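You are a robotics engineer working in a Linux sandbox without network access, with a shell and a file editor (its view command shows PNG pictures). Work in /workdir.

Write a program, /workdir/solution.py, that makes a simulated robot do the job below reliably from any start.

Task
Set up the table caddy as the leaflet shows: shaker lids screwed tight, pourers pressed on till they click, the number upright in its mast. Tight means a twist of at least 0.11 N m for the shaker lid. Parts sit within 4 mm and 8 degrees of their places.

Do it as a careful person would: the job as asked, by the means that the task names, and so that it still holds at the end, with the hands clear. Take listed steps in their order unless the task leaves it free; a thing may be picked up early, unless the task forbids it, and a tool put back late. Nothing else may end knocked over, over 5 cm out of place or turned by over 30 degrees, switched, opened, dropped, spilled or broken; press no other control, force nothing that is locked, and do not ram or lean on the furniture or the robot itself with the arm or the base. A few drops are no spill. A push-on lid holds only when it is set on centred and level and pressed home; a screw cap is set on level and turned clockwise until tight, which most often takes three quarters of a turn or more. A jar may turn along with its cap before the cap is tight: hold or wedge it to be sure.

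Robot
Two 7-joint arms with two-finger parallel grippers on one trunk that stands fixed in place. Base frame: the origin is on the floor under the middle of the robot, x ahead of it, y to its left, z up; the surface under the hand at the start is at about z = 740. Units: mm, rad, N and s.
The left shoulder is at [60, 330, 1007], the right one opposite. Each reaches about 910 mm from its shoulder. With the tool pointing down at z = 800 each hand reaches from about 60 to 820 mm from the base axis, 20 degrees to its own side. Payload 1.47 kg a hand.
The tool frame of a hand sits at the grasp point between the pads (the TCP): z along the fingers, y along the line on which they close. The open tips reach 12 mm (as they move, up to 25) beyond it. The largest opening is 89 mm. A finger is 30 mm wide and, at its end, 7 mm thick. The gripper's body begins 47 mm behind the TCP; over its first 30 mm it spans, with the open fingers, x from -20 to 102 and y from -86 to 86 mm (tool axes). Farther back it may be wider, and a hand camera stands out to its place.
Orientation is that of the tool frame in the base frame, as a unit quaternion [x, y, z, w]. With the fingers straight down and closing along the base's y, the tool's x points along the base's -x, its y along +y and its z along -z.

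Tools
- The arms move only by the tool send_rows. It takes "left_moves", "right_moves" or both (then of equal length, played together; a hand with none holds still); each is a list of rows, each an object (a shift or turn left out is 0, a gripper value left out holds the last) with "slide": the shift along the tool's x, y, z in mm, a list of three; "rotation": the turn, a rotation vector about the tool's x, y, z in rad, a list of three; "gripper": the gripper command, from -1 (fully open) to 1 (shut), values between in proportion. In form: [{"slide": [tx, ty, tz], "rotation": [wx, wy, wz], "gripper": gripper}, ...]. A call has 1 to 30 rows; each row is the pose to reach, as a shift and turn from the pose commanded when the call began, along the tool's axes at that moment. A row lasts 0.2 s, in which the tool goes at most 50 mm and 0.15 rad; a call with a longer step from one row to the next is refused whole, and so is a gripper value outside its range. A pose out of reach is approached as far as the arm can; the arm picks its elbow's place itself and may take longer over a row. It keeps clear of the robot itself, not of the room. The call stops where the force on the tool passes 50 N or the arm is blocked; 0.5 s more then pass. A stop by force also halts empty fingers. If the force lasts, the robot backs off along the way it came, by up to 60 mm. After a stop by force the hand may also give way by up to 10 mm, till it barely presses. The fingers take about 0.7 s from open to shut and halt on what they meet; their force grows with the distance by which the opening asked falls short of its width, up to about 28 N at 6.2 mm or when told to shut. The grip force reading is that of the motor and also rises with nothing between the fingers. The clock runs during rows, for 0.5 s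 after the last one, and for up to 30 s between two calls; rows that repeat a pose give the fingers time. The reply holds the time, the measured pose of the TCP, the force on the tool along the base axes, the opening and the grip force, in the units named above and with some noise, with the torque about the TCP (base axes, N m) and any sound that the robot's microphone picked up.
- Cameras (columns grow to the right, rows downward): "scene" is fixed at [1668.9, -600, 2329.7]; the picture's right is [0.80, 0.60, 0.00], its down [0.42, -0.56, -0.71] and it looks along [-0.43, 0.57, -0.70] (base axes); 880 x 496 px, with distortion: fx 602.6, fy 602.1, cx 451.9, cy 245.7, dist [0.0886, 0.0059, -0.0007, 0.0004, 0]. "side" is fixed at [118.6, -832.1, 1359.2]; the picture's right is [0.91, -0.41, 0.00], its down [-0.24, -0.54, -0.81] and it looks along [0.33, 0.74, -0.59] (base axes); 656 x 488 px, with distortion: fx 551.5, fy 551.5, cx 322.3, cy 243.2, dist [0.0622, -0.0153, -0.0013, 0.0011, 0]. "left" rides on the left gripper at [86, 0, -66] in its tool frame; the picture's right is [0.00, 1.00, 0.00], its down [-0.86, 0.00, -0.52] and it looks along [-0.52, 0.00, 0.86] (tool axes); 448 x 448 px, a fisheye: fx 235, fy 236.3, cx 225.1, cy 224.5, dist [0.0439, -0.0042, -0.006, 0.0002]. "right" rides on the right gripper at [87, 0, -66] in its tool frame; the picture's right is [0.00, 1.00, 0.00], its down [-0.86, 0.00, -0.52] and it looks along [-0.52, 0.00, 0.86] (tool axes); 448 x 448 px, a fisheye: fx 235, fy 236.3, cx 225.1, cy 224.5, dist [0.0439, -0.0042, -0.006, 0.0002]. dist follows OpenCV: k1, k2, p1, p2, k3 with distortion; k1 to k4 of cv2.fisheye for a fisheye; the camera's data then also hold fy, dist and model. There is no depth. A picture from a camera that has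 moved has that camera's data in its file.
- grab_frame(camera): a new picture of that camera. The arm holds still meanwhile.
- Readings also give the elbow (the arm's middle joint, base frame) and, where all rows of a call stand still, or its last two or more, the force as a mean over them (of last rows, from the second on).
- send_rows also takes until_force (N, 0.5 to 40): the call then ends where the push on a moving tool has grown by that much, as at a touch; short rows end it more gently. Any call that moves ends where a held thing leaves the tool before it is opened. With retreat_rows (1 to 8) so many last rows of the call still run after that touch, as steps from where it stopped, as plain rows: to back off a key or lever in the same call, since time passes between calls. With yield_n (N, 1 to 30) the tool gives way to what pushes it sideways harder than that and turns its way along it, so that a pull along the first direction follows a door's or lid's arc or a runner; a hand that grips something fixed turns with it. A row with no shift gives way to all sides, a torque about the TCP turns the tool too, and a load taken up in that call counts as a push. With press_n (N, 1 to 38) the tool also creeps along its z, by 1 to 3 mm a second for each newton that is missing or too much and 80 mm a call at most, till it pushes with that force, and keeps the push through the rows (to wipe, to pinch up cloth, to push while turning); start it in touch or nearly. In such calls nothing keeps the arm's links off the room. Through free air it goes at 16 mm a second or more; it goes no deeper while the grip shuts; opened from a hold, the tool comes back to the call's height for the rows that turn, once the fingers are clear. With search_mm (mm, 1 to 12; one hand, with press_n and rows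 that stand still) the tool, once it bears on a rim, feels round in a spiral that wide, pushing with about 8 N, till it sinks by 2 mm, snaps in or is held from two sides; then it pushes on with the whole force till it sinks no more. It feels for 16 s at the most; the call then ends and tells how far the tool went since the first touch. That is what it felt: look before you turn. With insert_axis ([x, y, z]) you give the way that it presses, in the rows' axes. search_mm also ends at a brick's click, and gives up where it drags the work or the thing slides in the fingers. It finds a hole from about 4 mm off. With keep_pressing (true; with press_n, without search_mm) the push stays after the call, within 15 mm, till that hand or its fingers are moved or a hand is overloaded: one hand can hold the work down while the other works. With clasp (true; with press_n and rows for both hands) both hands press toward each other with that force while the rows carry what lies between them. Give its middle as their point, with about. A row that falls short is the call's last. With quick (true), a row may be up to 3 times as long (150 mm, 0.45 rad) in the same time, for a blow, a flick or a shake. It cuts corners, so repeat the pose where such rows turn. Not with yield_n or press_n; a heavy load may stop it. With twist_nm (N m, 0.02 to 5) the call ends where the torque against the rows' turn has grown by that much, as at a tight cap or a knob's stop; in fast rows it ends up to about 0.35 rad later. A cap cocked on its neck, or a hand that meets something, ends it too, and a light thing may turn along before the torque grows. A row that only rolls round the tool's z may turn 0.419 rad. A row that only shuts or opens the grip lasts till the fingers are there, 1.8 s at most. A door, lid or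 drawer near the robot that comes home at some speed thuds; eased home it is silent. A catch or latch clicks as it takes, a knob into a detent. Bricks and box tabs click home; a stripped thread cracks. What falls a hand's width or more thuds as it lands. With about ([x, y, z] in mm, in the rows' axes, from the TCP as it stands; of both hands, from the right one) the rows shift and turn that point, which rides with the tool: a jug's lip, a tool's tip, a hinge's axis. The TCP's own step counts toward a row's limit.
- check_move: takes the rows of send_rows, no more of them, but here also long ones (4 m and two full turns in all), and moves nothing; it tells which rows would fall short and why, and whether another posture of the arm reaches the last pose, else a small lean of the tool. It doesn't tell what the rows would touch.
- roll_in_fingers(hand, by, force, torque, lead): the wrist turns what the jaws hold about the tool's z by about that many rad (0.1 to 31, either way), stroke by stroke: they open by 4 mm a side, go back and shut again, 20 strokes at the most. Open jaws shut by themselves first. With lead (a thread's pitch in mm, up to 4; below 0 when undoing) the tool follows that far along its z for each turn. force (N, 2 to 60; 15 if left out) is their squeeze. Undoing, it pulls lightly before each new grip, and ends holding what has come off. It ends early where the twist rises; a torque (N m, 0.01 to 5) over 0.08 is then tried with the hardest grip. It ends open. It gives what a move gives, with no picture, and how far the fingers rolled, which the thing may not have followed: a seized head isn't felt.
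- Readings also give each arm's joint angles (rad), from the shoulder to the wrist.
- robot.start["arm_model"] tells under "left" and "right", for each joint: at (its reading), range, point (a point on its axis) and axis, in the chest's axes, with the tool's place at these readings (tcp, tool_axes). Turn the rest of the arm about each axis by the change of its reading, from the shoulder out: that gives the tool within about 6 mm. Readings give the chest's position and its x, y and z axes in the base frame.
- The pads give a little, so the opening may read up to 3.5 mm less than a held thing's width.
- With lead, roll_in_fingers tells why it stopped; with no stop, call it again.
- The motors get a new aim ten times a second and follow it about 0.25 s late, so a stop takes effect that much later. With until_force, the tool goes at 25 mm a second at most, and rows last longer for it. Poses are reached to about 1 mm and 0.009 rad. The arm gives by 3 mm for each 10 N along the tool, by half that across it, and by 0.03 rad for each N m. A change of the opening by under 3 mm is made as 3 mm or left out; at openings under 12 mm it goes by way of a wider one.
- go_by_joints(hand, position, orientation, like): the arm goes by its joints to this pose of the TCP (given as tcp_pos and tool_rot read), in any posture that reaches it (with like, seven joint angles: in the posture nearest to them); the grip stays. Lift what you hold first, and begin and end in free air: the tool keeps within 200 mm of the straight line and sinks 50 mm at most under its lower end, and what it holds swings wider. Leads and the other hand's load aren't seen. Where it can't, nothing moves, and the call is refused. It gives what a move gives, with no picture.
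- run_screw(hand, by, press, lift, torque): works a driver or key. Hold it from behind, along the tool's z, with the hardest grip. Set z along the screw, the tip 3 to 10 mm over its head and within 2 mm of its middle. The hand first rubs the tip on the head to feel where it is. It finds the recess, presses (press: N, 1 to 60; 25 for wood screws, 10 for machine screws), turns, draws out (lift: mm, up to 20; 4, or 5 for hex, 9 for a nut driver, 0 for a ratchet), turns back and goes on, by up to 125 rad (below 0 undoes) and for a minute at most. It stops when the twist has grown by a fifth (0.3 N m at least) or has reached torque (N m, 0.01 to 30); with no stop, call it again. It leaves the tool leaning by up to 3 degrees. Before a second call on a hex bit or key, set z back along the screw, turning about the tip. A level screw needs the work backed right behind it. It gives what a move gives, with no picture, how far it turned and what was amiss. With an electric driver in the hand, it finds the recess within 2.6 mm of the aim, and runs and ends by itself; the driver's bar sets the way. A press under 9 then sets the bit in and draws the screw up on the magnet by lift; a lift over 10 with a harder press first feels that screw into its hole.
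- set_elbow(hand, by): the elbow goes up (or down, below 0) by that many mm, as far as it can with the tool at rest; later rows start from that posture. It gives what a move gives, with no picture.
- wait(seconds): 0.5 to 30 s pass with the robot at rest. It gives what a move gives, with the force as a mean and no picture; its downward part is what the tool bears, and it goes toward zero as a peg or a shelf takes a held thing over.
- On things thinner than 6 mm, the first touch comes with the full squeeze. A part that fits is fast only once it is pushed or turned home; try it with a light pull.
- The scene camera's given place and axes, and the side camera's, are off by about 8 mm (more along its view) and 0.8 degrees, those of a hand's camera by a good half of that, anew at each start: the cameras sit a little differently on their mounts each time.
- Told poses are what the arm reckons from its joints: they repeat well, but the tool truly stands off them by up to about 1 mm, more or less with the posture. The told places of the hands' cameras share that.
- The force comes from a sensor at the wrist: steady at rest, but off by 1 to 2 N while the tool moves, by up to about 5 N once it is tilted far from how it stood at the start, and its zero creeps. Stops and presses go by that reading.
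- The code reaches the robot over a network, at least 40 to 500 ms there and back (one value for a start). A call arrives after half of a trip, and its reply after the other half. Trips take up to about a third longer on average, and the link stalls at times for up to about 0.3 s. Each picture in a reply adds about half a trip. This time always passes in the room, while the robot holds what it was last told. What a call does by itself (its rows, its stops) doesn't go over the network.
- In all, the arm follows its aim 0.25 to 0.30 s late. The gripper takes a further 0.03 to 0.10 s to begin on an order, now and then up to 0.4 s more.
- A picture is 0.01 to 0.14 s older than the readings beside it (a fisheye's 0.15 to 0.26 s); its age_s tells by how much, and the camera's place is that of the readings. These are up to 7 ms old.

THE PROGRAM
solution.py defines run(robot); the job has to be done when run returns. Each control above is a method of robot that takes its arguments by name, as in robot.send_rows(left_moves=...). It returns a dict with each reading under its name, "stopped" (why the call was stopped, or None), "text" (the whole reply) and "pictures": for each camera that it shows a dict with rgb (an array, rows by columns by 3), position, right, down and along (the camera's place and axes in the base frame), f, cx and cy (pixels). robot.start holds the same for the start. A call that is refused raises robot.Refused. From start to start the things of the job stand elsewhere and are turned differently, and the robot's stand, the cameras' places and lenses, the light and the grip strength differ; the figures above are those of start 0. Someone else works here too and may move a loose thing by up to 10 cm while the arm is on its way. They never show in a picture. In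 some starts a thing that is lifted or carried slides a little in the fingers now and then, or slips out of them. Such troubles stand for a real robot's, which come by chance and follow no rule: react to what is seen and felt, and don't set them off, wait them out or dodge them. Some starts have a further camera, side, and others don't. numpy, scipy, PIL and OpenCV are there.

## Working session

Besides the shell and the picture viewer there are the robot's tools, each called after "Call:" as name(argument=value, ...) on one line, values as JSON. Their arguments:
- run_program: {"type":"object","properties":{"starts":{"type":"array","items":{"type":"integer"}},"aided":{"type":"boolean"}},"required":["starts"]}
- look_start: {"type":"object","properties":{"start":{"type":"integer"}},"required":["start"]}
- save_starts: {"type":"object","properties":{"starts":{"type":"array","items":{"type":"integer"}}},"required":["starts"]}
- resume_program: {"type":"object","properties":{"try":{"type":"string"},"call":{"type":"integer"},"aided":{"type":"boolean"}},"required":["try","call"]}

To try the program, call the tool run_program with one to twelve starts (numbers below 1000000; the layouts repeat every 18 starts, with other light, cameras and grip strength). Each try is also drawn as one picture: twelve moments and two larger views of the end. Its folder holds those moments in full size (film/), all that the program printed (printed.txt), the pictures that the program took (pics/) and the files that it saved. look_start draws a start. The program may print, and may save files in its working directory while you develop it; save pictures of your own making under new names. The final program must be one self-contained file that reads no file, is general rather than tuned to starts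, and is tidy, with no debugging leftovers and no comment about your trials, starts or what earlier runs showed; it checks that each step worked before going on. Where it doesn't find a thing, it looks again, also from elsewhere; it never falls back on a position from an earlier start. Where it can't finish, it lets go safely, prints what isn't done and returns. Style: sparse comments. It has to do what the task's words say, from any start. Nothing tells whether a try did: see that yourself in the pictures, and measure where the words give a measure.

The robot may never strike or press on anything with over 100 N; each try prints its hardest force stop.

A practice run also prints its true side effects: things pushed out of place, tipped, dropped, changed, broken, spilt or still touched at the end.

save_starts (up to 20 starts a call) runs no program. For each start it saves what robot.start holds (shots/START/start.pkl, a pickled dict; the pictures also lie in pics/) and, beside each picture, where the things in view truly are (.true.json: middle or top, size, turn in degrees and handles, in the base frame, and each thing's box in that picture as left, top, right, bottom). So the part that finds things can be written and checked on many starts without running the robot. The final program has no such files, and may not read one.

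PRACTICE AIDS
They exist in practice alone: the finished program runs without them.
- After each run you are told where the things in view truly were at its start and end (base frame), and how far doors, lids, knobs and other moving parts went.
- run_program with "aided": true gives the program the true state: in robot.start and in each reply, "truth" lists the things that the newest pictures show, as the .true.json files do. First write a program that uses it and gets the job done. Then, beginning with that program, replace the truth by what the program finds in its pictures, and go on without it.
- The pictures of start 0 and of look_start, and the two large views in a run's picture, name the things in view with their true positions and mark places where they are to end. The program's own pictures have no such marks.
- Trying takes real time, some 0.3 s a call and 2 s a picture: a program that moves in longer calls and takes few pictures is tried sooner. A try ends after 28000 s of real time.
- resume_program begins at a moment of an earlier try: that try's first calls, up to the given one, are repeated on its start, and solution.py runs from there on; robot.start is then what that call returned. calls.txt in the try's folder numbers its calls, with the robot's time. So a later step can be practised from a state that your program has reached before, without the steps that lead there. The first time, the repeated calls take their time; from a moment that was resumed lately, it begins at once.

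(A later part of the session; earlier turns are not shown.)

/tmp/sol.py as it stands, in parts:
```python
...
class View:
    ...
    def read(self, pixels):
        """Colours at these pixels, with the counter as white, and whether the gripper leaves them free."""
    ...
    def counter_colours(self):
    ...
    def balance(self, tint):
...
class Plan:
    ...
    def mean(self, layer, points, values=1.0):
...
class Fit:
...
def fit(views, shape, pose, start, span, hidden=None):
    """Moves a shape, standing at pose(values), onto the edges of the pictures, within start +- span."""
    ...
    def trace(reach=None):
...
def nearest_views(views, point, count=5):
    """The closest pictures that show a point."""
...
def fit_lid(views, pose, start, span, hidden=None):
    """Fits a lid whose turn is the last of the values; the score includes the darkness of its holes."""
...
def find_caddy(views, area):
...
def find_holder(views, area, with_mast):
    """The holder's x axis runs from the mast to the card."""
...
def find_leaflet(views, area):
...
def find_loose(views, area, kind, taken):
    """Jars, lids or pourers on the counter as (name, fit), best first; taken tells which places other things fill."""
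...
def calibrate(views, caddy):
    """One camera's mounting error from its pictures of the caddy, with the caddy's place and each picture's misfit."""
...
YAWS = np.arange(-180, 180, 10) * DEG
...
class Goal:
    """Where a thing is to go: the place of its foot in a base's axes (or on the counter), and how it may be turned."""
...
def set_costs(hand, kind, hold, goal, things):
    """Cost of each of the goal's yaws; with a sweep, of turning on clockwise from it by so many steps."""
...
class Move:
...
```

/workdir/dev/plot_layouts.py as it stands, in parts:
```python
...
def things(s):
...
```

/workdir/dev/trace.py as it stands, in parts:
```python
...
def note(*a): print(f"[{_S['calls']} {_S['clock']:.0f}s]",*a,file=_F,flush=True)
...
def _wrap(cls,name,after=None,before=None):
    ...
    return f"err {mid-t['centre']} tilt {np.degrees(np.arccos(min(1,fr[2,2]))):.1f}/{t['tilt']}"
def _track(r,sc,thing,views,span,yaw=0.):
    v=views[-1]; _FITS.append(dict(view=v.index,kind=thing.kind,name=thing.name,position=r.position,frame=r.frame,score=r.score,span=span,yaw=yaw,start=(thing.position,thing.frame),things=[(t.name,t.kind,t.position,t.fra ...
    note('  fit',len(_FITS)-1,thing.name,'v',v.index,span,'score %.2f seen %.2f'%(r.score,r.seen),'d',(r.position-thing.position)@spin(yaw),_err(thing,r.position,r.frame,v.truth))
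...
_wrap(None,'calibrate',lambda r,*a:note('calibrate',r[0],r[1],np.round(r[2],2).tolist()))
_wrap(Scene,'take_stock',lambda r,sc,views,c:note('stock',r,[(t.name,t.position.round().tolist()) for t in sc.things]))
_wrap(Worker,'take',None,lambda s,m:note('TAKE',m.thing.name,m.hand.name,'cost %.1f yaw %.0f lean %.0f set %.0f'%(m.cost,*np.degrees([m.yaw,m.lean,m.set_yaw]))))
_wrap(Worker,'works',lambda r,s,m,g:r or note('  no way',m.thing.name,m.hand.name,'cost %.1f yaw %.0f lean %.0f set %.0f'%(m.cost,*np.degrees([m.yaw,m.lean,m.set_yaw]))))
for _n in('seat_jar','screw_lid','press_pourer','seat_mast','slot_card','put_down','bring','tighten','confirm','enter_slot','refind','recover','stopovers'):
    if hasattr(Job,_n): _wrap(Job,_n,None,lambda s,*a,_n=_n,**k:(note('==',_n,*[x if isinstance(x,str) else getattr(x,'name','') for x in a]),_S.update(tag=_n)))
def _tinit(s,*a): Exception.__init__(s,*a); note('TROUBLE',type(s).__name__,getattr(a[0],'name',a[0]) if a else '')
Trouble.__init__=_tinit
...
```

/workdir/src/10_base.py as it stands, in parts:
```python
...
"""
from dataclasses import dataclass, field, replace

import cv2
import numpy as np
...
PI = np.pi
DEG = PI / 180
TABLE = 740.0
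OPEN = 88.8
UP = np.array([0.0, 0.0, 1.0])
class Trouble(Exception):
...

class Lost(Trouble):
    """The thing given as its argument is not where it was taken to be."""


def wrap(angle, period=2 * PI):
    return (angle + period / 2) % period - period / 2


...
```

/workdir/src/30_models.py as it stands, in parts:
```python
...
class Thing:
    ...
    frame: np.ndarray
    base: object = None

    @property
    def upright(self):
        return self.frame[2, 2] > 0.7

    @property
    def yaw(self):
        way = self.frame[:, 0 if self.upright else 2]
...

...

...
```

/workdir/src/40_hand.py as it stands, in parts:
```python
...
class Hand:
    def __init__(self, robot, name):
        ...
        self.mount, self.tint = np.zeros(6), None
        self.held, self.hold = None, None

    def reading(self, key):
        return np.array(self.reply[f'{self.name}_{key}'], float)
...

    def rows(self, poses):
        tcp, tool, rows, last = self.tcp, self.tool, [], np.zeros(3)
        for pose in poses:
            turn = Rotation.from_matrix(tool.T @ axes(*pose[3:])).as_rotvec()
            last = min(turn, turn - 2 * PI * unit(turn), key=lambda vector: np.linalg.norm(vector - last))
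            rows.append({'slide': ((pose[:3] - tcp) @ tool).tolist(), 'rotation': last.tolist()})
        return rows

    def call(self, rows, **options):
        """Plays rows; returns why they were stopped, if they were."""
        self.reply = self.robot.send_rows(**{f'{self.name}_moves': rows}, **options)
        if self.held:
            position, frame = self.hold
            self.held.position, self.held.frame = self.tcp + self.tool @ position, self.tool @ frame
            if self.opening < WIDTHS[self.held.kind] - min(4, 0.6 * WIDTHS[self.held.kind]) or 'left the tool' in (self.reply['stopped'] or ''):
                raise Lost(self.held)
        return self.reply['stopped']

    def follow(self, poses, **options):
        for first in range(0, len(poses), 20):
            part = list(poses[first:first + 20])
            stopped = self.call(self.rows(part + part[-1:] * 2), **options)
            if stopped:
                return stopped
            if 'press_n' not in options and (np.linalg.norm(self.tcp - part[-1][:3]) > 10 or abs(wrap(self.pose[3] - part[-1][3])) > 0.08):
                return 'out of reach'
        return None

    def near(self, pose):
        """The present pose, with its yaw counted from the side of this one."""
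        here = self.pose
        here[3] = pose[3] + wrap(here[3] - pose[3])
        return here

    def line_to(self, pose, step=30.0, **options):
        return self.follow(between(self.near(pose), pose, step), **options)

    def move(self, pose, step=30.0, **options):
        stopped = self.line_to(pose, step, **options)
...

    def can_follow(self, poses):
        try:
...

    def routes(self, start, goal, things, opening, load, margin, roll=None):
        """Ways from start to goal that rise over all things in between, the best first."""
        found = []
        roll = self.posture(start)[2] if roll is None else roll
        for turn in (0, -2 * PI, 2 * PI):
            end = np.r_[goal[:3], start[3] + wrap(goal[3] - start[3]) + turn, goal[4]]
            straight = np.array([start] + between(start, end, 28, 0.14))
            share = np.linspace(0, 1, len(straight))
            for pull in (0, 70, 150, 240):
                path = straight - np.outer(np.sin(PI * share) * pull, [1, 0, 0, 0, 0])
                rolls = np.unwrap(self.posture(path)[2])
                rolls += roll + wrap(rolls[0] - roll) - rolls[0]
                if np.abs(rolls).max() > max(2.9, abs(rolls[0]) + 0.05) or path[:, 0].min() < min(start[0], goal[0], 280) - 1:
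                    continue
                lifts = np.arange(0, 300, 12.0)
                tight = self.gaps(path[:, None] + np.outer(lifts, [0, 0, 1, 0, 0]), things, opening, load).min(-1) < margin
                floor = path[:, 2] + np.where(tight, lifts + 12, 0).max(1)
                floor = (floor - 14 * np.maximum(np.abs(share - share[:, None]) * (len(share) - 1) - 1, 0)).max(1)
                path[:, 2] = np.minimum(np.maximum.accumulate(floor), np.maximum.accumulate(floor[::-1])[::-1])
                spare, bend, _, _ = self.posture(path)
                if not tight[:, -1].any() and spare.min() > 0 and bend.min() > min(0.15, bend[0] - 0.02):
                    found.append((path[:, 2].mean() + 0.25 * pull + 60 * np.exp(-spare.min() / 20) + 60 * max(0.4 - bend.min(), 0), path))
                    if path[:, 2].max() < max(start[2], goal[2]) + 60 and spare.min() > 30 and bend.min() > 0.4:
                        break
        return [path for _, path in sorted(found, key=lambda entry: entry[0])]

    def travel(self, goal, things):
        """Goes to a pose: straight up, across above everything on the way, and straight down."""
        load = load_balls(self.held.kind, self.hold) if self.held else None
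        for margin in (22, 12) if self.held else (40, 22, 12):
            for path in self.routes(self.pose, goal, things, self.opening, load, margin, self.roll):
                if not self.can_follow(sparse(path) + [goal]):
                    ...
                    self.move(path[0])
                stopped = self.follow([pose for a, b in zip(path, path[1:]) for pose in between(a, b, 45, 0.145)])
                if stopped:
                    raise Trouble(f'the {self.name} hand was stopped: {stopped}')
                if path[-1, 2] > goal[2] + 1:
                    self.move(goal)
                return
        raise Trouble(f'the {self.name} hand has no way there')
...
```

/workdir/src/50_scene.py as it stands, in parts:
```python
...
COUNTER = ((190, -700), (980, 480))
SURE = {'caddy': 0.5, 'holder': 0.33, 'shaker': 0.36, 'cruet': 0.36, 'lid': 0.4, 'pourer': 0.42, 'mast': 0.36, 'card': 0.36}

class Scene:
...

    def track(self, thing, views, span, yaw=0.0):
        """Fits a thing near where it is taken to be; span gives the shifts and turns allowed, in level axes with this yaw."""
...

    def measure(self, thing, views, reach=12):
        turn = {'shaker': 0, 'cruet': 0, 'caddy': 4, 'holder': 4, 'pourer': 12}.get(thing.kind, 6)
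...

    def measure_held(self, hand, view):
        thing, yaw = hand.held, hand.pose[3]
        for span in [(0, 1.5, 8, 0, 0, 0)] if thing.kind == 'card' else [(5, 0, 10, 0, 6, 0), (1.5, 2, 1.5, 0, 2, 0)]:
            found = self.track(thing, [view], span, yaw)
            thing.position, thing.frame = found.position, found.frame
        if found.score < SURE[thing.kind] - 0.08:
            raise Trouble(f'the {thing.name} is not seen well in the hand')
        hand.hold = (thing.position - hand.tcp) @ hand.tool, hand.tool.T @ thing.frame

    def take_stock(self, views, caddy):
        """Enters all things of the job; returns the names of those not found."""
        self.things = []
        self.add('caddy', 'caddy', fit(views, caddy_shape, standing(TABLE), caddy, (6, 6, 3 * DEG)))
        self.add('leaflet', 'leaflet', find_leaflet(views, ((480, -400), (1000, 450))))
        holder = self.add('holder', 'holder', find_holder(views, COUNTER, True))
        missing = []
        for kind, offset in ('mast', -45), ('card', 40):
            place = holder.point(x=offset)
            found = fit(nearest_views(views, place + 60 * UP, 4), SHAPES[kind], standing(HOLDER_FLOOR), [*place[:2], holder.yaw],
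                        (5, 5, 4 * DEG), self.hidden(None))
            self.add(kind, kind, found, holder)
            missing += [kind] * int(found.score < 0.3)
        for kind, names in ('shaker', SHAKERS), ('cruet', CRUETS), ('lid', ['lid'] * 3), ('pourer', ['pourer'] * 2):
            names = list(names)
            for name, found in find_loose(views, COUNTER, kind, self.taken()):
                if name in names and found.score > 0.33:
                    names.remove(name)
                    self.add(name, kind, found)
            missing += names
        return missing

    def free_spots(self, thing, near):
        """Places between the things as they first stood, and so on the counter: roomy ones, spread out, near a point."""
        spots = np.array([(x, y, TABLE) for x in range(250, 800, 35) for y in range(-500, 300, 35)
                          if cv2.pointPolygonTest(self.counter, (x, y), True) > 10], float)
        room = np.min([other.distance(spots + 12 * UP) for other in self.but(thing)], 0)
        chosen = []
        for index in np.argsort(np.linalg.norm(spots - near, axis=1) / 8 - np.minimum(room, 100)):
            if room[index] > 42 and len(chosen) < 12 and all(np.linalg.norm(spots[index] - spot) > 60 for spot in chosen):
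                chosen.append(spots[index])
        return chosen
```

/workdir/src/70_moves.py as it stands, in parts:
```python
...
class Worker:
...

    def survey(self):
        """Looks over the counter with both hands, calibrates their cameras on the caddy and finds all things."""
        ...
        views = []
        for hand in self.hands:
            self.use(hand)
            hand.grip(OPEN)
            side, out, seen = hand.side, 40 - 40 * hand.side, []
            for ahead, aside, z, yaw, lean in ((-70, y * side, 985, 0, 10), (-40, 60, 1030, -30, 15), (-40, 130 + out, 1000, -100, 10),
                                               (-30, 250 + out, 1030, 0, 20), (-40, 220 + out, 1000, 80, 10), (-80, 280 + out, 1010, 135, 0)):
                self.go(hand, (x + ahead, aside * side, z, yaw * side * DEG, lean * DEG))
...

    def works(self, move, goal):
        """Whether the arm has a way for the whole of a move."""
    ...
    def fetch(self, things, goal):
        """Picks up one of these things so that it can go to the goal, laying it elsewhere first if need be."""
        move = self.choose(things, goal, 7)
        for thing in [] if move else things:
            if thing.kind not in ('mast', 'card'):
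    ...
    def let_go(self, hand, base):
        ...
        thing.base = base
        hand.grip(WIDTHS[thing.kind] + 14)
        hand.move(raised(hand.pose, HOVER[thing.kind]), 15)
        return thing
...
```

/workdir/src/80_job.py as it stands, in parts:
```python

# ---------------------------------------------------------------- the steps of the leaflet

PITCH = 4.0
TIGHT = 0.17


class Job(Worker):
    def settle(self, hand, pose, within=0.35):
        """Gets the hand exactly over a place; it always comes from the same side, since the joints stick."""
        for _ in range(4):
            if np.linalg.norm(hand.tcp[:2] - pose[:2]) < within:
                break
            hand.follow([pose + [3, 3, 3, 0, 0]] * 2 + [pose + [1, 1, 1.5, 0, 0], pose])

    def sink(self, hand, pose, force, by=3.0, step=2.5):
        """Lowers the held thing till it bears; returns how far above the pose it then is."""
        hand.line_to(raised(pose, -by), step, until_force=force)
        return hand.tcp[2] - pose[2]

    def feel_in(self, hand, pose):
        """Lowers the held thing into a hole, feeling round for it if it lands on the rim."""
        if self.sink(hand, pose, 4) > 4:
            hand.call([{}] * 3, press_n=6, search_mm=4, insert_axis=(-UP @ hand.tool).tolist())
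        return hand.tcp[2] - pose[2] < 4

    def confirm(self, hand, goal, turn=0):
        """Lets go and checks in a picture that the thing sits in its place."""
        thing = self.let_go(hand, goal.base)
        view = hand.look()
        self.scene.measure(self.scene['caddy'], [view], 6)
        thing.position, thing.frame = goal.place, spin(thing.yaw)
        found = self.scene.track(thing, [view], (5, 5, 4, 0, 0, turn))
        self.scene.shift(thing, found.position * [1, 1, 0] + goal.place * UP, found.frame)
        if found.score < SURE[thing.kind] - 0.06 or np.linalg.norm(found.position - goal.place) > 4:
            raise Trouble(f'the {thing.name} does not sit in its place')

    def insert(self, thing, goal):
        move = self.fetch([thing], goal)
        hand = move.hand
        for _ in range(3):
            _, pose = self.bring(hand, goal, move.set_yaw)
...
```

```bash
cd /workdir && cp -r src src_v1 && python3 - <<'E'
def sub(p,a,b,new):
    s=open(p).read(); i=s.index(a); j=s.index(b,i) if b else len(s); open(p,'w').write(s[:i]+new+s[j:])
def rep(p,a,b):
    s=open(p).read(); assert s.count(a)==1,(p,a,s.count(a)); open(p,'w').write(s.replace(a,b))
H='src/40_hand.py'
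rep(H,"        self.held, self.hold = None, None\n","        self.held, self.hold = None, None\n        self.aim, self.clicks = (self.tcp, self.tool), 0\n")
sub(H,"    def rows(self","    def near(self",'''    def rows(self, poses):
        origin, tool = self.aim
        rows, last = [], np.zeros(3)
        for pose in poses:
            turn = Rotation.from_matrix(tool.T @ axes(*pose[3:])).as_rotvec()
            last = min(turn, turn - 2 * PI * unit(turn), key=lambda vector: np.linalg.norm(vector - last))
            rows.append({'slide': ((pose[:3] - origin) @ tool).tolist(), 'rotation': last.tolist()})
        return rows

    def call(self, rows, **options):
        """Plays rows; returns why they were stopped, if they were."""
        self.reply = self.robot.send_rows(**{f'{self.name}_moves': rows}, **options)
        stopped = self.reply['stopped'] or ''
        if stopped or 'press_n' in options or any('out of reach' in key for key in self.reply):
            self.aim = self.tcp, self.tool
        elif 'slide' in rows[-1]:
            origin, tool = self.aim
            self.aim = origin + tool @ rows[-1]['slide'], tool @ Rotation.from_rotvec(rows[-1]['rotation']).as_matrix()
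        self.clicks += 'snap' in str(self.reply.get('heard'))
        if self.held:
            thing, width = self.held, WIDTHS[self.held.kind]
            thing.position, thing.frame = self.tcp + self.tool @ self.hold[0], self.tool @ self.hold[1]
            if self.opening < max(width - 4, 0.4 * width) or 'left the tool' in stopped:
                self.held = None
                raise Lost(thing)
        return stopped

    def follow(self, poses, **options):
        for first in range(0, len(poses), 20):
            part = list(poses[first:first + 20])
            stopped = self.call(self.rows(part + part[-1:] * 2), **options)
            if stopped:
                return stopped
            if np.linalg.norm(self.aim[0] - part[-1][:3]) > 8 or np.abs(self.aim[1] - axes(*part[-1][3:])).max() > 0.08:
                return 'out of reach'
        return None

''')
sub(H,"    def routes(self","    def travel(self",'''    def routes(self, start, goal, things, opening, load, margin, roll=None):
        """Ways from start to goal that rise over all things in between, the best first."""
        found = []
        roll = self.posture(start)[2] if roll is None else roll
        for turn, level in product((0, -2 * PI, 2 * PI), (False, True)):
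            end = np.r_[goal[:3], start[3] + wrap(goal[3] - start[3]) + turn, goal[4]]
            stops = [start, end]
            if level:
                stops[1:1] = [np.r_[0.8 * a[:3] + 0.2 * b[:3], a[3], 0] for a, b in ((start, end), (end, start))]
            straight = np.array([start] + [pose for a, b in zip(stops, stops[1:]) for pose in between(a, b, 28)])
            share = np.linspace(0, 1, len(straight))
            for pull in (0, 70, 150, 240):
                path = straight - np.outer(np.sin(PI * share) * pull, [1, 0, 0, 0, 0])
                rolls = np.unwrap(self.posture(path)[2])
                rolls += roll + wrap(rolls[0] - roll) - rolls[0]
                if np.abs(rolls).max() > max(2.9, abs(rolls[0]) + 0.05) or path[:, 0].min() < min(start[0], goal[0], 280) - 1:
                    continue
                lifts = np.arange(0, 300, 12.0)
                tight = self.gaps(path[:, None] + np.outer(lifts, [0, 0, 1, 0, 0]), things, opening, load).min(-1) < margin
                floor = path[:, 2] + np.where(tight, lifts + 12, 0).max(1)
                floor = (floor - 14 * np.maximum(np.abs(share - share[:, None]) * (len(share) - 1) - 1, 0)).max(1)
                path[:, 2] = np.minimum(np.maximum.accumulate(floor), np.maximum.accumulate(floor[::-1])[::-1])
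                spare, bend, _, _ = self.posture(path)
                if not tight[:, -1].any() and spare.min() > 0 and bend.min() > min(0.15, bend[0] - 0.02):
                    strain = 60 * np.exp(-spare.min() / 20) + 60 * max(0.4 - bend.min(), 0)
                    found.append((path[:, 2].mean() + 0.25 * pull + 20 * level + strain, path))
                    if path[:, 2].max() < max(start[2], goal[2]) + 60 and spare.min() > 30 and bend.min() > 0.4:
                        break
        return [path for _, path in sorted(found, key=lambda entry: entry[0])]

''')
rep(H,"between(a, b, 45, 0.145)","between(a, b, 45, 0.135)")
rep(H,"                if path[-1, 2] > goal[2] + 1:\n                    self.move(goal)\n","                if path[-1, 2] > goal[2] + 1:\n                    self.move(goal, 30 if path[-1, 2] > goal[2] + 150 else 5, until_force=12)\n")
rep(H,"    @property\n    def pose(self):","    @property\n    def wrench(self):\n        return np.r_[self.force, self.reading('wrist_torque')]\n\n    @property\n    def pose(self):")
rep('src/10_base.py',"from dataclasses import dataclass, field, replace\n","from dataclasses import dataclass, field, replace\nfrom itertools import product\n")
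rep('src/30_models.py',"    base: object = None\n","    base: object = None\n    fast: bool = False\n")

S='src/50_scene.py'
sub(S,"    def track(self","    def measure(self",'''    def track(self, thing, views, span, yaw=0.0, start=None):
        """Fits a thing near where it is taken to be; span gives the shifts and turns allowed, in level axes with this yaw."""
        ways, basis, start = np.flatnonzero(span), spin(yaw), start or thing
        pivot = start.position + start.frame[:, 2] * GRIP_HEIGHT.get(thing.kind, 0)

        def pose(values):
            six = np.zeros(6)
            six[ways] = values
            turn = Rotation.from_rotvec(basis @ six[3:]).as_matrix()
            return pivot + basis @ six[:3] + turn @ (start.position - pivot), turn @ start.frame

        span = (np.array(span) * [1, 1, 1, DEG, DEG, DEG])[ways]
        if thing.kind == 'lid' and ways[-1] == 5:
            return fit_lid(views, pose, np.zeros(len(ways) - 1), span[:-1], self.hidden(thing))
        return fit(views, SHAPES[thing.kind], pose, np.zeros(len(ways)), span, self.hidden(thing))

''')
sub(S,"    def measure_held","    def free_spots",'''    def measure_held(self, hand, view):
        """Finds how the held thing has slid in the fingers; it counts as tipped only where that fits clearly better."""
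        thing, yaw, fits = hand.held, hand.pose[3], []
        for tip in 0, 8:
            rough = self.track(thing, [view], (6, 0, 10, 0, tip, 0), yaw)
            fits.append(self.track(thing, [view], (1.5, 2, 1.5, 0, tip / 4, 0), yaw, rough))
        found = fits[int(fits[1].score > fits[0].score + 0.06)]
        if found.score < SURE[thing.kind]:
            raise Trouble(f'the {thing.name} is not seen well in the hand')
        thing.position, thing.frame = found.position, found.frame
        hand.hold = (thing.position - hand.tcp) @ hand.tool, hand.tool.T @ thing.frame

    def put(self, name, found):
        if not any(thing.name == name for thing in self.things):
            self.add(name, name, found)
        self.shift(self[name], found.position, found.frame)
        return self[name]

    def shown(self, thing, views):
        """How well the pictures show a thing in its place."""
        near = nearest_views(views, thing.point(z=GRIP_HEIGHT[thing.kind]), 4)
        found = self.track(thing, near, (4, 4, 0, 0, 0, 0 if thing.kind in ('shaker', 'cruet', 'pourer') else 4))
        return found.score if np.linalg.norm(found.position - thing.position) < 6 else 0.0

    def take_stock(self, views, caddy, held):
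        """Finds all things anew, save the held ones; returns the names of those not found."""
        first = not self.things
        self.things = [thing for thing in self.things if thing.base or thing in held or thing.kind not in WIDTHS]
        self.put('caddy', caddy)
        self.put('leaflet', find_leaflet(views, ((480, -400), (1000, 450))))
        holder = self.put('holder', find_holder(views, COUNTER, first or self['holder'] in [thing.base for thing in self.things]))
        for kind, offset in [('mast', -45), ('card', 40)] * first:
            self.things.append(Thing(kind, kind, holder.point(offset, 0, 5), holder.frame, holder))
        doubtful = [thing for thing in self.things if thing.base and not self.on(thing) and self.shown(thing, views) < 0.3]
        missing = []
        for kind, names in PARTS.items():
            names = list(names)
            for thing in self.but(*doubtful):
                if thing.kind == kind:
                    names.remove(thing.name)
            for name, found in find_loose(views, COUNTER, kind, self.taken()) if names and kind not in ('mast', 'card') else []:
                if name in names and found.score > 0.33:
                    names.remove(name)
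                    self.things = self.but(*[thing for thing in doubtful if thing.name == name and thing in self.things][:1])
                    self.add(name, kind, found)
            missing += names
        return missing

''')
rep(S,"SURE = {","PARTS = {'shaker': SHAKERS, 'cruet': CRUETS, 'mast': ['mast'], 'card': ['card'], 'lid': ['lid'] * 3, 'pourer': ['pourer'] * 2}\nSURE = {")

M='src/70_moves.py'
sub(M,"    def survey(self)","    def works(self",'''    def survey(self, attempt):
        """Looks over the counter with both hands, calibrates their cameras on the caddy and finds all things."""
        scout = next((hand for hand in self.hands if not hand.held), None)
        self.use(scout)
        scout.grip(OPEN)
        self.go(scout, (520, 0, 1060, 0, 10 * DEG))
        caddy = find_caddy([scout.look()], COUNTER)
        x, y = np.clip(caddy[:2], (430, -100), (640, 100))
        views, vary = [], (attempt + 1) % 3 - 1
        for hand in [hand for hand in self.hands if not hand.held]:
            self.use(hand)
            hand.grip(OPEN)
            side, out, seen = hand.side, 40 - 40 * hand.side, []
            for ahead, aside, z, yaw, lean in ((-70, y * side, 985, 0, 10), (-40, 60, 1030, -30, 15), (-40, 130 + out, 1000, -100, 10),
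                                               (-30, 250 + out, 1030, 0, 20), (-40, 220 + out, 1000, 80, 10), (-80, 280 + out, 1010, 135, 0)):
                self.go(hand, (x + ahead - 30 * abs(vary), (aside + 45 * vary) * side, z, (yaw - 15 * abs(vary)) * side * DEG, lean * DEG))
                seen.append(hand.look())
            if hand.tint is None:
                caddy = hand.calibrate(seen, caddy)
            views += seen
        caddy = fit(views, caddy_shape, standing(TABLE), find_caddy(views, COUNTER), (6, 6, 3 * DEG))
        missing = self.scene.take_stock(views, caddy, [hand.held for hand in self.hands])
        if missing:
            raise Trouble('not found: ' + ', '.join(missing))
        if self.scene.counter is None:
            self.scene.counter = cv2.convexHull(np.float32([thing.position[:2] for thing in self.scene.but(self.scene['leaflet'])]))

''')
rep(H,"    def can_follow(self",'''    def calibrate(self, views, caddy):
        tint = np.median(unit(np.vstack([view.counter_colours() for view in views])), 0)
        for view in views:
            view.balance(tint)
        mount, caddy, misfits = calibrate(views, caddy)
        if max(misfits) > 0.7:
            raise Trouble('the pictures of the caddy do not agree')
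        self.mount, self.tint = mount, tint
        return caddy

    def can_follow(self''')
rep(M,'''        move = self.choose(things, goal, 7)
''','''        for hand in self.hands:
            if hand.held in things:
                self.use(hand)
                return Move(0, hand.held, hand, *hand.pose[3:], hand.pose[3])
        move = self.choose(things, goal, 7)
''')
rep(M,"        hand.grip(WIDTHS[thing.kind] + 14)\n","        hand.follow([hand.pose])\n        hand.grip(WIDTHS[thing.kind] + 14)\n")

J='src/80_job.py'
open(J,'w').write('''

# ---------------------------------------------------------------- the steps of the leaflet

PITCH = 4.0
TIGHT = 0.17
GIVE = np.array([0.25, 0.25, 0.35])


def shifted(pose, shift):
    return pose + np.r_[shift, 0, 0]


class Job(Worker):
    def sink(self, hand, pose, force, by=3.0, step=2.5):
        """Lowers the held thing till it bears; returns how far above the pose it then is."""
        hand.line_to(raised(pose, -by), step, until_force=force)
        return hand.tcp[2] - pose[2]

    def feel_in(self, hand, pose):
        """Lowers the held thing into a hole, feeling round for it if it lands on the rim."""
        if self.sink(hand, pose, 4, 5) > 5:
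            hand.call([{}] * 3, press_n=6, search_mm=4, insert_axis=(-UP @ hand.tool).tolist())
        return hand.tcp[2] - pose[2] < 5

    def confirm(self, hand, goal):
        """Lets go and checks in a picture that the thing sits in its place."""
        thing = self.let_go(hand, goal.base)
        yaw = thing.yaw if not goal.turns else goal.base.yaw + wrap(thing.yaw - goal.base.yaw) // (PI / 2) ** 9 * 0
        thing.position, thing.frame = goal.place, spin(yaw)
        view = hand.look()
        self.scene.measure(self.scene['caddy'], [view], 6)
        if self.scene.shown(thing, [view]) < SURE[thing.kind] - 0.06:
            raise Trouble(f'the {thing.name} does not sit in its place')

    def insert(self, thing, goal):
        move = self.fetch([thing], goal)
        hand = move.hand
        for _ in range(3):
            if self.feel_in(hand, self.bring(hand, goal, move.set_yaw)[1]):
                return self.confirm(hand, goal)
            hand.move(raised(hand.pose, 15), 8)
        raise Trouble(f'the {thing.name} does not go in')

    def seat_jar(self, name):
        self.insert(self.scene[name], Goal((*WELLS[name], 8), self.scene['caddy'], rise=36))

    def seat_mast(self, name):
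        self.insert(self.scene[name], Goal((*SOCKET, 8), self.scene['caddy'], turns=(0, PI), rise=36))

    def screw_lid(self, name):
        goal = Goal((0, 0, 62), self.scene[name], rise=22, back=40, sweep=6)
        move = self.fetch(self.scene.loose('lid'), goal)
        hand = move.hand
        for _ in range(3):
            seen, pose = self.bring(hand, goal, move.set_yaw)
            rest = hand.wrench
            if 2 < self.sink(hand, pose, 4, 0, 1.5) < 9.5:
                self.tighten(hand, seen, rest)
                hand.held.fast = True
                return self.confirm(hand, goal)
            hand.move(raised(hand.pose, 15), 8)
        raise Trouble('the lid does not sit on the neck')

    def stroke_range(self, hand, goal):
        """The yaws between which the hand can turn about the lid, clockwise."""
        costs = set_costs(hand, 'lid', hand.hold, replace(goal, sweep=0, back=0, rise=0), self.obstacles(hand, self.scene[goal.base.name]))
        here = int(np.abs(wrap(YAWS - hand.pose[3])).argmin())
        costs, rolls = np.roll(costs, -here), np.roll(hand.posture(goal.pose(hand.hold, YAWS))[2], -here)
        fine = costs <= costs[np.arange(-goal.sweep, 1)].max() + 0.8
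        ahead, behind = (int(np.argmin(np.r_[[fine[k * way] and abs(rolls[k * way] - rolls[0]) < 2.6 for k in range(1, 13)], False])) for way in (-1, 1))
        ahead = max(ahead, 4)
        yaw = hand.pose[3]
        return yaw + min(behind, 14 - ahead) * 10 * DEG, yaw - ahead * 10 * DEG

    def tighten(self, hand, goal, rest):
        """Runs the lid down its thread stroke by stroke, then draws it tight."""
        lid, hold, yaw = hand.held, hand.hold, hand.pose[3]
        first, last = self.stroke_range(hand, goal)
        height, turned, snug, wedge = lid.position[2] - goal.place[2], 0.0, False, 3.0

        def helix(angle):
            return raised(goal.pose(hold, angle), max(height - PITCH * (turned + max(yaw - angle, 0)) / (2 * PI), 0))

        for _ in range(26):
            if snug:
                twist = self.draw_tight(hand, [helix(angle) for angle in np.arange(yaw, last, -5 * DEG)], rest, wedge)
                if twist > TIGHT and turned > PI:
                    return
                snug, wedge = twist > 0.07, min(wedge + 1.5 * (twist > 0.07), 7)
            else:
                stroke = [raised(helix(angle), -2.5) for angle in np.linspace(yaw, last, int((yaw - last) / 0.11) + 2)]
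                snug = bool(hand.call(hand.rows(stroke[:1] + stroke), twist_nm=0.1)) or self.twist(hand, rest) > 0.07
            here = hand.near(helix(last + 1))[3]
            turned, yaw, hand.held = turned + yaw - here, here, None
            lid.base = self.scene[goal.base.name]
            hand.grip(WIDTHS['lid'] + 13)
            if hand.follow([helix(angle) for angle in np.linspace(yaw, first, int((first - yaw) / 0.13) + 2)]):
                raise Trouble('the hand cannot turn back')
            yaw, rest = first, hand.wrench
            hand.call([{'gripper': 1}])
            hand.held = lid
        raise Trouble('the lid does not get tight')

    def twist(self, hand, rest):
        """The torque against a clockwise turn, about the held thing's own axis."""
        load = hand.wrench - rest
        return load[5] + np.cross(hand.tcp - hand.held.position, load[:3])[2]

    def draw_tight(self, hand, poses, rest, wedge):
        """Turns on in small steps while the jar is wedged in its well; returns the greatest twist."""
        across = self.scene['caddy'].frame[:, 1]
        wanted = 8 * UP - wedge * across * np.sign(across @ (hand.tcp - hand.shoulder))
        shift, twist = -2.5 * UP, 0.0
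        for pose in poses[:1] * 2 + poses:
            if hand.follow([shifted(pose, shift)]):
                raise Trouble('the hand was stopped on the lid')
            twist = max(twist, self.twist(hand, rest))
            if twist > TIGHT:
                break
            shift = np.clip(shift + np.clip(GIVE * (hand.force - rest[:3] - wanted), -1.5, 1.5), [-7, -7, -5], [7, 7, 0])
        return twist

    def press_pourer(self, name):
        goal = Goal((0, 0, 94), self.scene[name], rise=30)
        move = self.fetch(self.scene.loose('pourer'), goal)
        hand = move.hand
        for _ in range(3):
            _, pose = self.bring(hand, goal, move.set_yaw)
            rest, hand.clicks = hand.force, 0
            if self.sink(hand, pose, 4, 3, 1.5) < 6 and self.press_home(hand, rest):
                hand.held.fast = True
                return self.confirm(hand, goal)
            hand.move(raised(hand.pose, 20), 8)
        raise Trouble('the pourer does not click')

    def press_home(self, hand, rest):
        """Presses straight down, harder step by step, till it clicks."""
        start = pose = hand.pose
        for _ in range(16):
            load = hand.force - rest
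            if hand.clicks or load[2] > 40 or hand.tcp[2] < start[2] - 6:
                break
            pose = shifted(pose, np.clip(GIVE * (load - 46 * UP), -2.5, 2.5))
            if hand.follow([pose]):
                break
        return hand.clicks > 0

    def slot_card(self, name):
        goal = Goal((0, 0, 128), self.scene['mast'], turns=(0, PI), rise=32)
        move = self.fetch([self.scene[name]], goal)
        hand = move.hand
        for _ in range(3):
            seen, pose = self.bring(hand, goal, move.set_yaw)
            if self.enter_slot(hand, seen, pose) and self.sink(hand, pose, 4, 3, 1.0) < 3:
                return self.confirm(hand, goal)
            hand.move(raised(hand.pose, 22), 8)
        raise Trouble('the card does not go into the slot')

    def enter_slot(self, hand, goal, pose):
        """Dips one corner of the card into the slot, slides it to the slot's end and swings the card upright."""
        way = 1 if hand.strain(pose + [0, 0, 20, 0, 10 * DEG]) < hand.strain(pose + [0, 0, 20, 0, -10 * DEG]) else -1
        along, across = heading(pose[3]) * way, heading(pose[3] + PI / 2)
        corner = (goal.place - 30 * along - pose[:3]) @ axes(*pose[3:])

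        def tipped(tilt, inset, depth, aside):
            lean = pose[4] + way * tilt * DEG
            place = goal.place + (inset - 30) * along + aside * across + (13 - depth) * UP
            return np.r_[place - axes(pose[3], lean) @ corner, pose[3], lean]

        for aside in 0, 0.8, -0.8, 1.6, -1.6:
            hand.move(tipped(10, 8, -14, aside), 10)
            hand.move(tipped(10, 8, -5, aside), 3)
            aside += (tipped(10, 8, -5, aside)[:3] - hand.tcp) @ across
            if self.sink(hand, tipped(10, 8, 5, aside), 2, 0, 0.8) < 2:
                hand.follow(between(tipped(10, 8, 5, aside), tipped(6, -1.5, 5, aside), 1.5)
                            + between(tipped(6, -1.5, 5, aside), tipped(0, -1.5, 5, aside), 0.7), until_force=4)
                return abs(hand.pose[4] - pose[4]) < 1.5 * DEG
        return False

    def steps(self):
        """The steps still to do, in their order."""
        seated = {thing.name for thing in self.scene.things if thing.base and thing.base.kind != 'holder'}
        closed = {thing.base.name for thing in self.scene.things if thing.fast and thing.base}
        groups = (('{} shaker in its well', self.seat_jar, SHAKERS, seated), ('lid tight on the {}', self.screw_lid, SHAKERS, closed),
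                  ('{} cruet in its well', self.seat_jar, CRUETS, seated), ('pourer clicked onto the {}', self.press_pourer, CRUETS, closed),
                  ('{} in its socket', self.seat_mast, ['mast'], seated), ('number {} in the mast', self.slot_card, ['card'], seated))
        return [(title.format(name), step, name) for title, step, names, done in groups for name in names if name not in done]

    def inspect(self):
        """Checks from three sides that all parts sit in the caddy."""
        caddy = self.scene['caddy']
        hand = min(self.hands, key=lambda hand: np.linalg.norm(hand.tcp - caddy.position))
        self.use(hand)
        views = []
        for aside, yaw in (-90, -40), (0, 0), (90, 40):
            self.go(hand, (min(caddy.position[0] - 40, 560), caddy.position[1] + aside, 1000, -yaw * DEG, 10 * DEG))
            views.append(hand.look())
        self.scene.measure(caddy, views)
        for thing in self.scene.things:
            if thing.base and not self.scene.on(thing) and self.scene.shown(thing, views) < 0.3:
                raise Lost(thing)

    def recover(self):
        """Gets both hands clear and, save for the mast and the card, empty."""
        for hand in self.hands:
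            if hand.held and hand.held.base:
                self.let_go(hand, hand.held.base)
            if hand.held and hand.held.kind not in ('mast', 'card'):
                thing = hand.held
                for spot in self.scene.free_spots(thing, hand.tcp):
                    goal = Goal(spot) if thing.upright else Goal(spot + 15 * UP, up=thing.frame[2])
                    if np.isfinite(set_costs(hand, thing.kind, hand.hold, goal, self.obstacles(hand))).any():
                        self.put_down(hand, goal, hand.pose[3])
                        break
            elif not hand.held and hand.tcp[2] < 950:
                hand.move(raised(hand.pose, 50), 15)

    def work(self):
        for attempt in range(4):
            try:
                self.recover()
                self.survey(attempt)
                for _, step, name in self.steps():
                    step(name)
                self.inspect()
                break
            except Trouble as trouble:
                print('Trying again:', trouble)
        for hand in self.hands:
            self.park(hand)
        for title, _, _ in self.steps():
            print('Not done:', title)


def run(robot):
    Job(robot).work()
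''')
rep(J,"        yaw = thing.yaw if not goal.turns else goal.base.yaw + wrap(thing.yaw - goal.base.yaw) // (PI / 2) ** 9 * 0\n        thing.position, thing.frame = goal.place, spin(yaw)\n","        thing.position, thing.frame = goal.place, goal.base.frame\n")
sub('src/10_base.py',"class Lost","def wrap",'''class Lost(Trouble):
    def __init__(self, thing):
        super().__init__(f'the {thing.name} is not where it was')


''')
T='dev/trace.py'
rep(T,"def _track(r,sc,thing,views,span,yaw=0.):","def _track(r,sc,thing,views,span,yaw=0.,start=None):")
rep(T,"view=v.index,kind","view=v.index,views=[w.index for w in views],kind")
rep(T,"lambda r,sc,views,c:","lambda r,sc,views,c,h:")
rep(T,"'refind','recover'","'inspect','draw_tight','press_home','recover'")
rep(T,"def _tinit","_wrap(Job,'twist',lambda r,*a:note('  twist %.3f'%r))\ndef _tinit")
E
python3 dev/build.py dev/trace.py && python3 -c "import solution"
```

```text
(no output)
```

Call:
run_program(starts=[0,1,3], aided=true)

```text
start 0: the program ran to its end; ended at 925 s after 496 calls; force stops 0; side effects: tc cheese lid is still touched; picture: runs/024_start0/film.png
truly, at the start (base frame, mm): table caddy middle [349.0, -108.0, 756.0], turned 173.0 degrees; cheese shaker middle [357.0, 268.0, 777.0], turned 34.0 degrees; chili shaker middle [524.0, 119.0, 777.0], turned 66.0 degrees; herb shaker middle [332.0, 129.0, 777.0], turned -65.0 degrees; oil cruet middle [370.0, 25.0, 793.0], turned 67.0 degrees; vinegar cruet middle [510.0, -9.0, 793.0], turned -47.0 degrees; number mast middle [503.0, -245.0, 815.0], turned -96.0 degrees; table number card middle [494.0, -330.0, 776.0], turned -96.0 degrees; shaker lid middle [322.0, -335.0, 749.0], turned -35.0 degrees; shaker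 lid middle [577.0, -235.0, 749.0], turned 84.0 degrees; shaker lid middle [410.0, -291.0, 749.0], turned -101.0 degrees; pourer middle [300.0, -265.0, 755.0], turned 7.0 degrees; pourer middle [383.0, -478.0, 755.0], turned 168.0 degrees; caddy leaflet middle [692.0, 30.0, 873.0], turned -88.0 degrees; number holder middle [499.0, -290.0, 751.0], turned -96.0 degrees
truly, at the end (base frame, mm): table caddy middle [350.0, -104.0, 756.0], turned 170.0 degrees; cheese shaker middle [424.0, -81.0, 785.0], turned 33.0 degrees; chili shaker middle [356.0, -68.0, 785.0], turned 49.0 degrees; herb shaker middle [289.0, -58.0, 785.0], turned -65.0 degrees; oil cruet middle [370.0, 25.0, 793.0], turned 67.0 degrees; vinegar cruet middle [510.0, -9.0, 793.0], turned -47.0 degrees; number mast middle [503.0, -245.0, 815.0], turned -96.0 degrees; table number card middle [494.0, -330.0, 776.0], turned -96.0 degrees; shaker lid middle [312.0, -452.0, 1035.0], turned -75.0 degrees; shaker lid middle [424.0, -81.0, 825.0], turned 100.0 degrees; shaker lid middle [410.0, -291.0, 749.0], turned -101.0 degrees; pourer middle [300.0, -265.0, 755.0], turned 7.0 degrees; pourer middle [383.0, -478.0, 755.0], turned 168.0 degrees; portion collar middle [340.0, 480.0, 746.0], turned -90.0 degrees; portion collar middle [340.0, 545.0, 746.0], turned -90.0 degrees; pump knob middle [440.0, 435.0, 751.0], turned -90.0 degrees
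Trying again: the lid does not get tight
Trying again: the lid does not sit on the neck
Trying again: not found: oil
Trying again: the cheese is not where it was
Not done: lid tight on the cheese
Not done: lid tight on the chili
Not done: lid tight on the herbs
Not done: oil cruet in its well
Not done: vinegar cruet in its well
Not done: pourer clicked onto the oil
Not done: pourer clicked onto the vinegar
Not done: mast in its socket
Not done: number card in the mast

start 1: the program ran to its end; ended at 1057 s after 673 calls; force stops 0; side effects: none; picture: runs/024_start1/film.png
truly, at the start (base frame, mm): table caddy middle [629.0, -37.0, 756.0], turned -91.0 degrees; cheese shaker middle [749.0, -54.0, 777.0], turned 104.0 degrees; chili shaker middle [596.0, 263.0, 777.0], turned 101.0 degrees; herb shaker middle [720.0, 145.0, 777.0], turned 130.0 degrees; oil cruet middle [488.0, -92.0, 793.0], turned 13.0 degrees; vinegar cruet middle [559.0, 170.0, 793.0], turned -119.0 degrees; number mast middle [722.0, -267.0, 815.0], turned -110.0 degrees; table number card middle [693.0, -346.0, 776.0], turned -110.0 degrees; shaker lid middle [441.0, 86.0, 749.0], turned -144.0 degrees; shaker lid middle [574.0, -315.0, 749.0], turned 63.0 degrees; shaker lid middle [483.0, -210.0, 749.0], turned -44.0 degrees; pourer middle [466.0, -442.0, 755.0], turned -171.0 degrees; pourer middle [572.0, -199.0, 755.0], turned -145.0 degrees; number holder middle [707.0, -309.0, 751.0], turned -110.0 degrees
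truly, at the end (base frame, mm): table caddy middle [631.0, -36.0, 756.0], turned -91.0 degrees; cheese shaker middle [596.0, 32.0, 785.0], turned 155.0 degrees; chili shaker middle [596.0, -34.0, 785.0], turned 100.0 degrees; herb shaker middle [596.0, -103.0, 785.0], turned 109.0 degrees; oil cruet middle [488.0, -92.0, 793.0], turned 13.0 degrees; vinegar cruet middle [559.0, 170.0, 793.0], turned -119.0 degrees; number mast middle [722.0, -267.0, 815.0], turned -110.0 degrees; table number card middle [693.0, -346.0, 776.0], turned -110.0 degrees; shaker lid middle [596.0, 32.0, 819.0], turned 121.0 degrees; shaker lid middle [574.0, -315.0, 749.0], turned 63.0 degrees; shaker lid middle [483.0, -210.0, 749.0], turned -44.0 degrees; pourer middle [466.0, -442.0, 755.0], turned -171.0 degrees; pourer middle [572.0, -199.0, 755.0], turned -145.0 degrees; portion collar middle [540.0, 480.0, 746.0], turned -90.0 degrees; portion collar middle [540.0, 545.0, 746.0], turned -90.0 degrees; guide bush middle [550.0, 620.0, 747.0], turned -90.0 degrees
Trying again: the lid does not get tight
Trying again: not found: lid
Trying again: not found: lid
Trying again: not found: lid
Not done: lid tight on the cheese
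Not done: lid tight on the chili
Not done: lid tight on the herbs
Not done: oil cruet in its well
Not done: vinegar cruet in its well
Not done: pourer clicked onto the oil
Not done: pourer clicked onto the vinegar
Not done: mast in its socket
Not done: number card in the mast

start 3: the program ran to its end; ended at 991 s after 560 calls; force stops 0; side effects: tc herb lid is still touched; picture: runs/024_start3/film.png
truly, at the start (base frame, mm): table caddy middle [498.0, -48.0, 756.0], turned 88.0 degrees; cheese shaker middle [489.0, 168.0, 777.0], turned 15.0 degrees; chili shaker middle [412.0, 196.0, 777.0], turned -75.0 degrees; herb shaker middle [283.0, 123.0, 777.0], turned 125.0 degrees; oil cruet middle [359.0, 62.0, 793.0], turned 22.0 degrees; vinegar cruet middle [310.0, 210.0, 793.0], turned 14.0 degrees; number mast middle [505.0, -220.0, 815.0], turned -90.0 degrees; table number card middle [505.0, -305.0, 776.0], turned -90.0 degrees; shaker lid middle [330.0, -439.0, 749.0], turned -76.0 degrees; shaker lid middle [376.0, -269.0, 749.0], turned 50.0 degrees; shaker lid middle [328.0, -33.0, 749.0], turned 146.0 degrees; pourer middle [269.0, -279.0, 755.0], turned -43.0 degrees; pourer middle [627.0, -269.0, 755.0], turned 25.0 degrees; number holder middle [505.0, -265.0, 751.0], turned -90.0 degrees; caddy leaflet middle [688.0, 18.0, 873.0], turned -91.0 degrees
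truly, at the end (base frame, mm): table caddy middle [498.0, -48.0, 756.0], turned 88.0 degrees; cheese shaker middle [532.0, -117.0, 785.0], turned -17.0 degrees; chili shaker middle [533.0, -49.0, 785.0], turned -94.0 degrees; herb shaker middle [534.0, 19.0, 785.0], turned 105.0 degrees; oil cruet middle [359.0, 62.0, 793.0], turned 22.0 degrees; vinegar cruet middle [310.0, 210.0, 793.0], turned 14.0 degrees; number mast middle [505.0, -220.0, 815.0], turned -90.0 degrees; table number card middle [505.0, -305.0, 776.0], turned -90.0 degrees; shaker lid middle [330.0, -439.0, 749.0], turned -76.0 degrees; shaker lid middle [532.0, -117.0, 823.0], turned -178.0 degrees; shaker lid middle [315.0, -455.0, 1034.0], turned 85.0 degrees; pourer middle [269.0, -279.0, 755.0], turned -43.0 degrees; pourer middle [627.0, -269.0, 755.0], turned 25.0 degrees; portion collar middle [340.0, 480.0, 746.0], turned -90.0 degrees; portion collar middle [340.0, 545.0, 746.0], turned -90.0 degrees; pump knob middle [440.0, 435.0, 751.0], turned -90.0 degrees
Trying again: the lid does not get tight
Trying again: the lid does not sit on the neck
Trying again: the lid does not sit on the neck
Trying again: the lid does not sit on the neck
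Not done: lid tight on the cheese
Not done: lid tight on the chili
Not done: lid tight on the herbs
Not done: oil cruet in its well
Not done: vinegar cruet in its well
Not done: pourer clicked onto the oil
Not done: pourer clicked onto the vinegar
Not done: mast in its socket
Not done: number card in the mast
```

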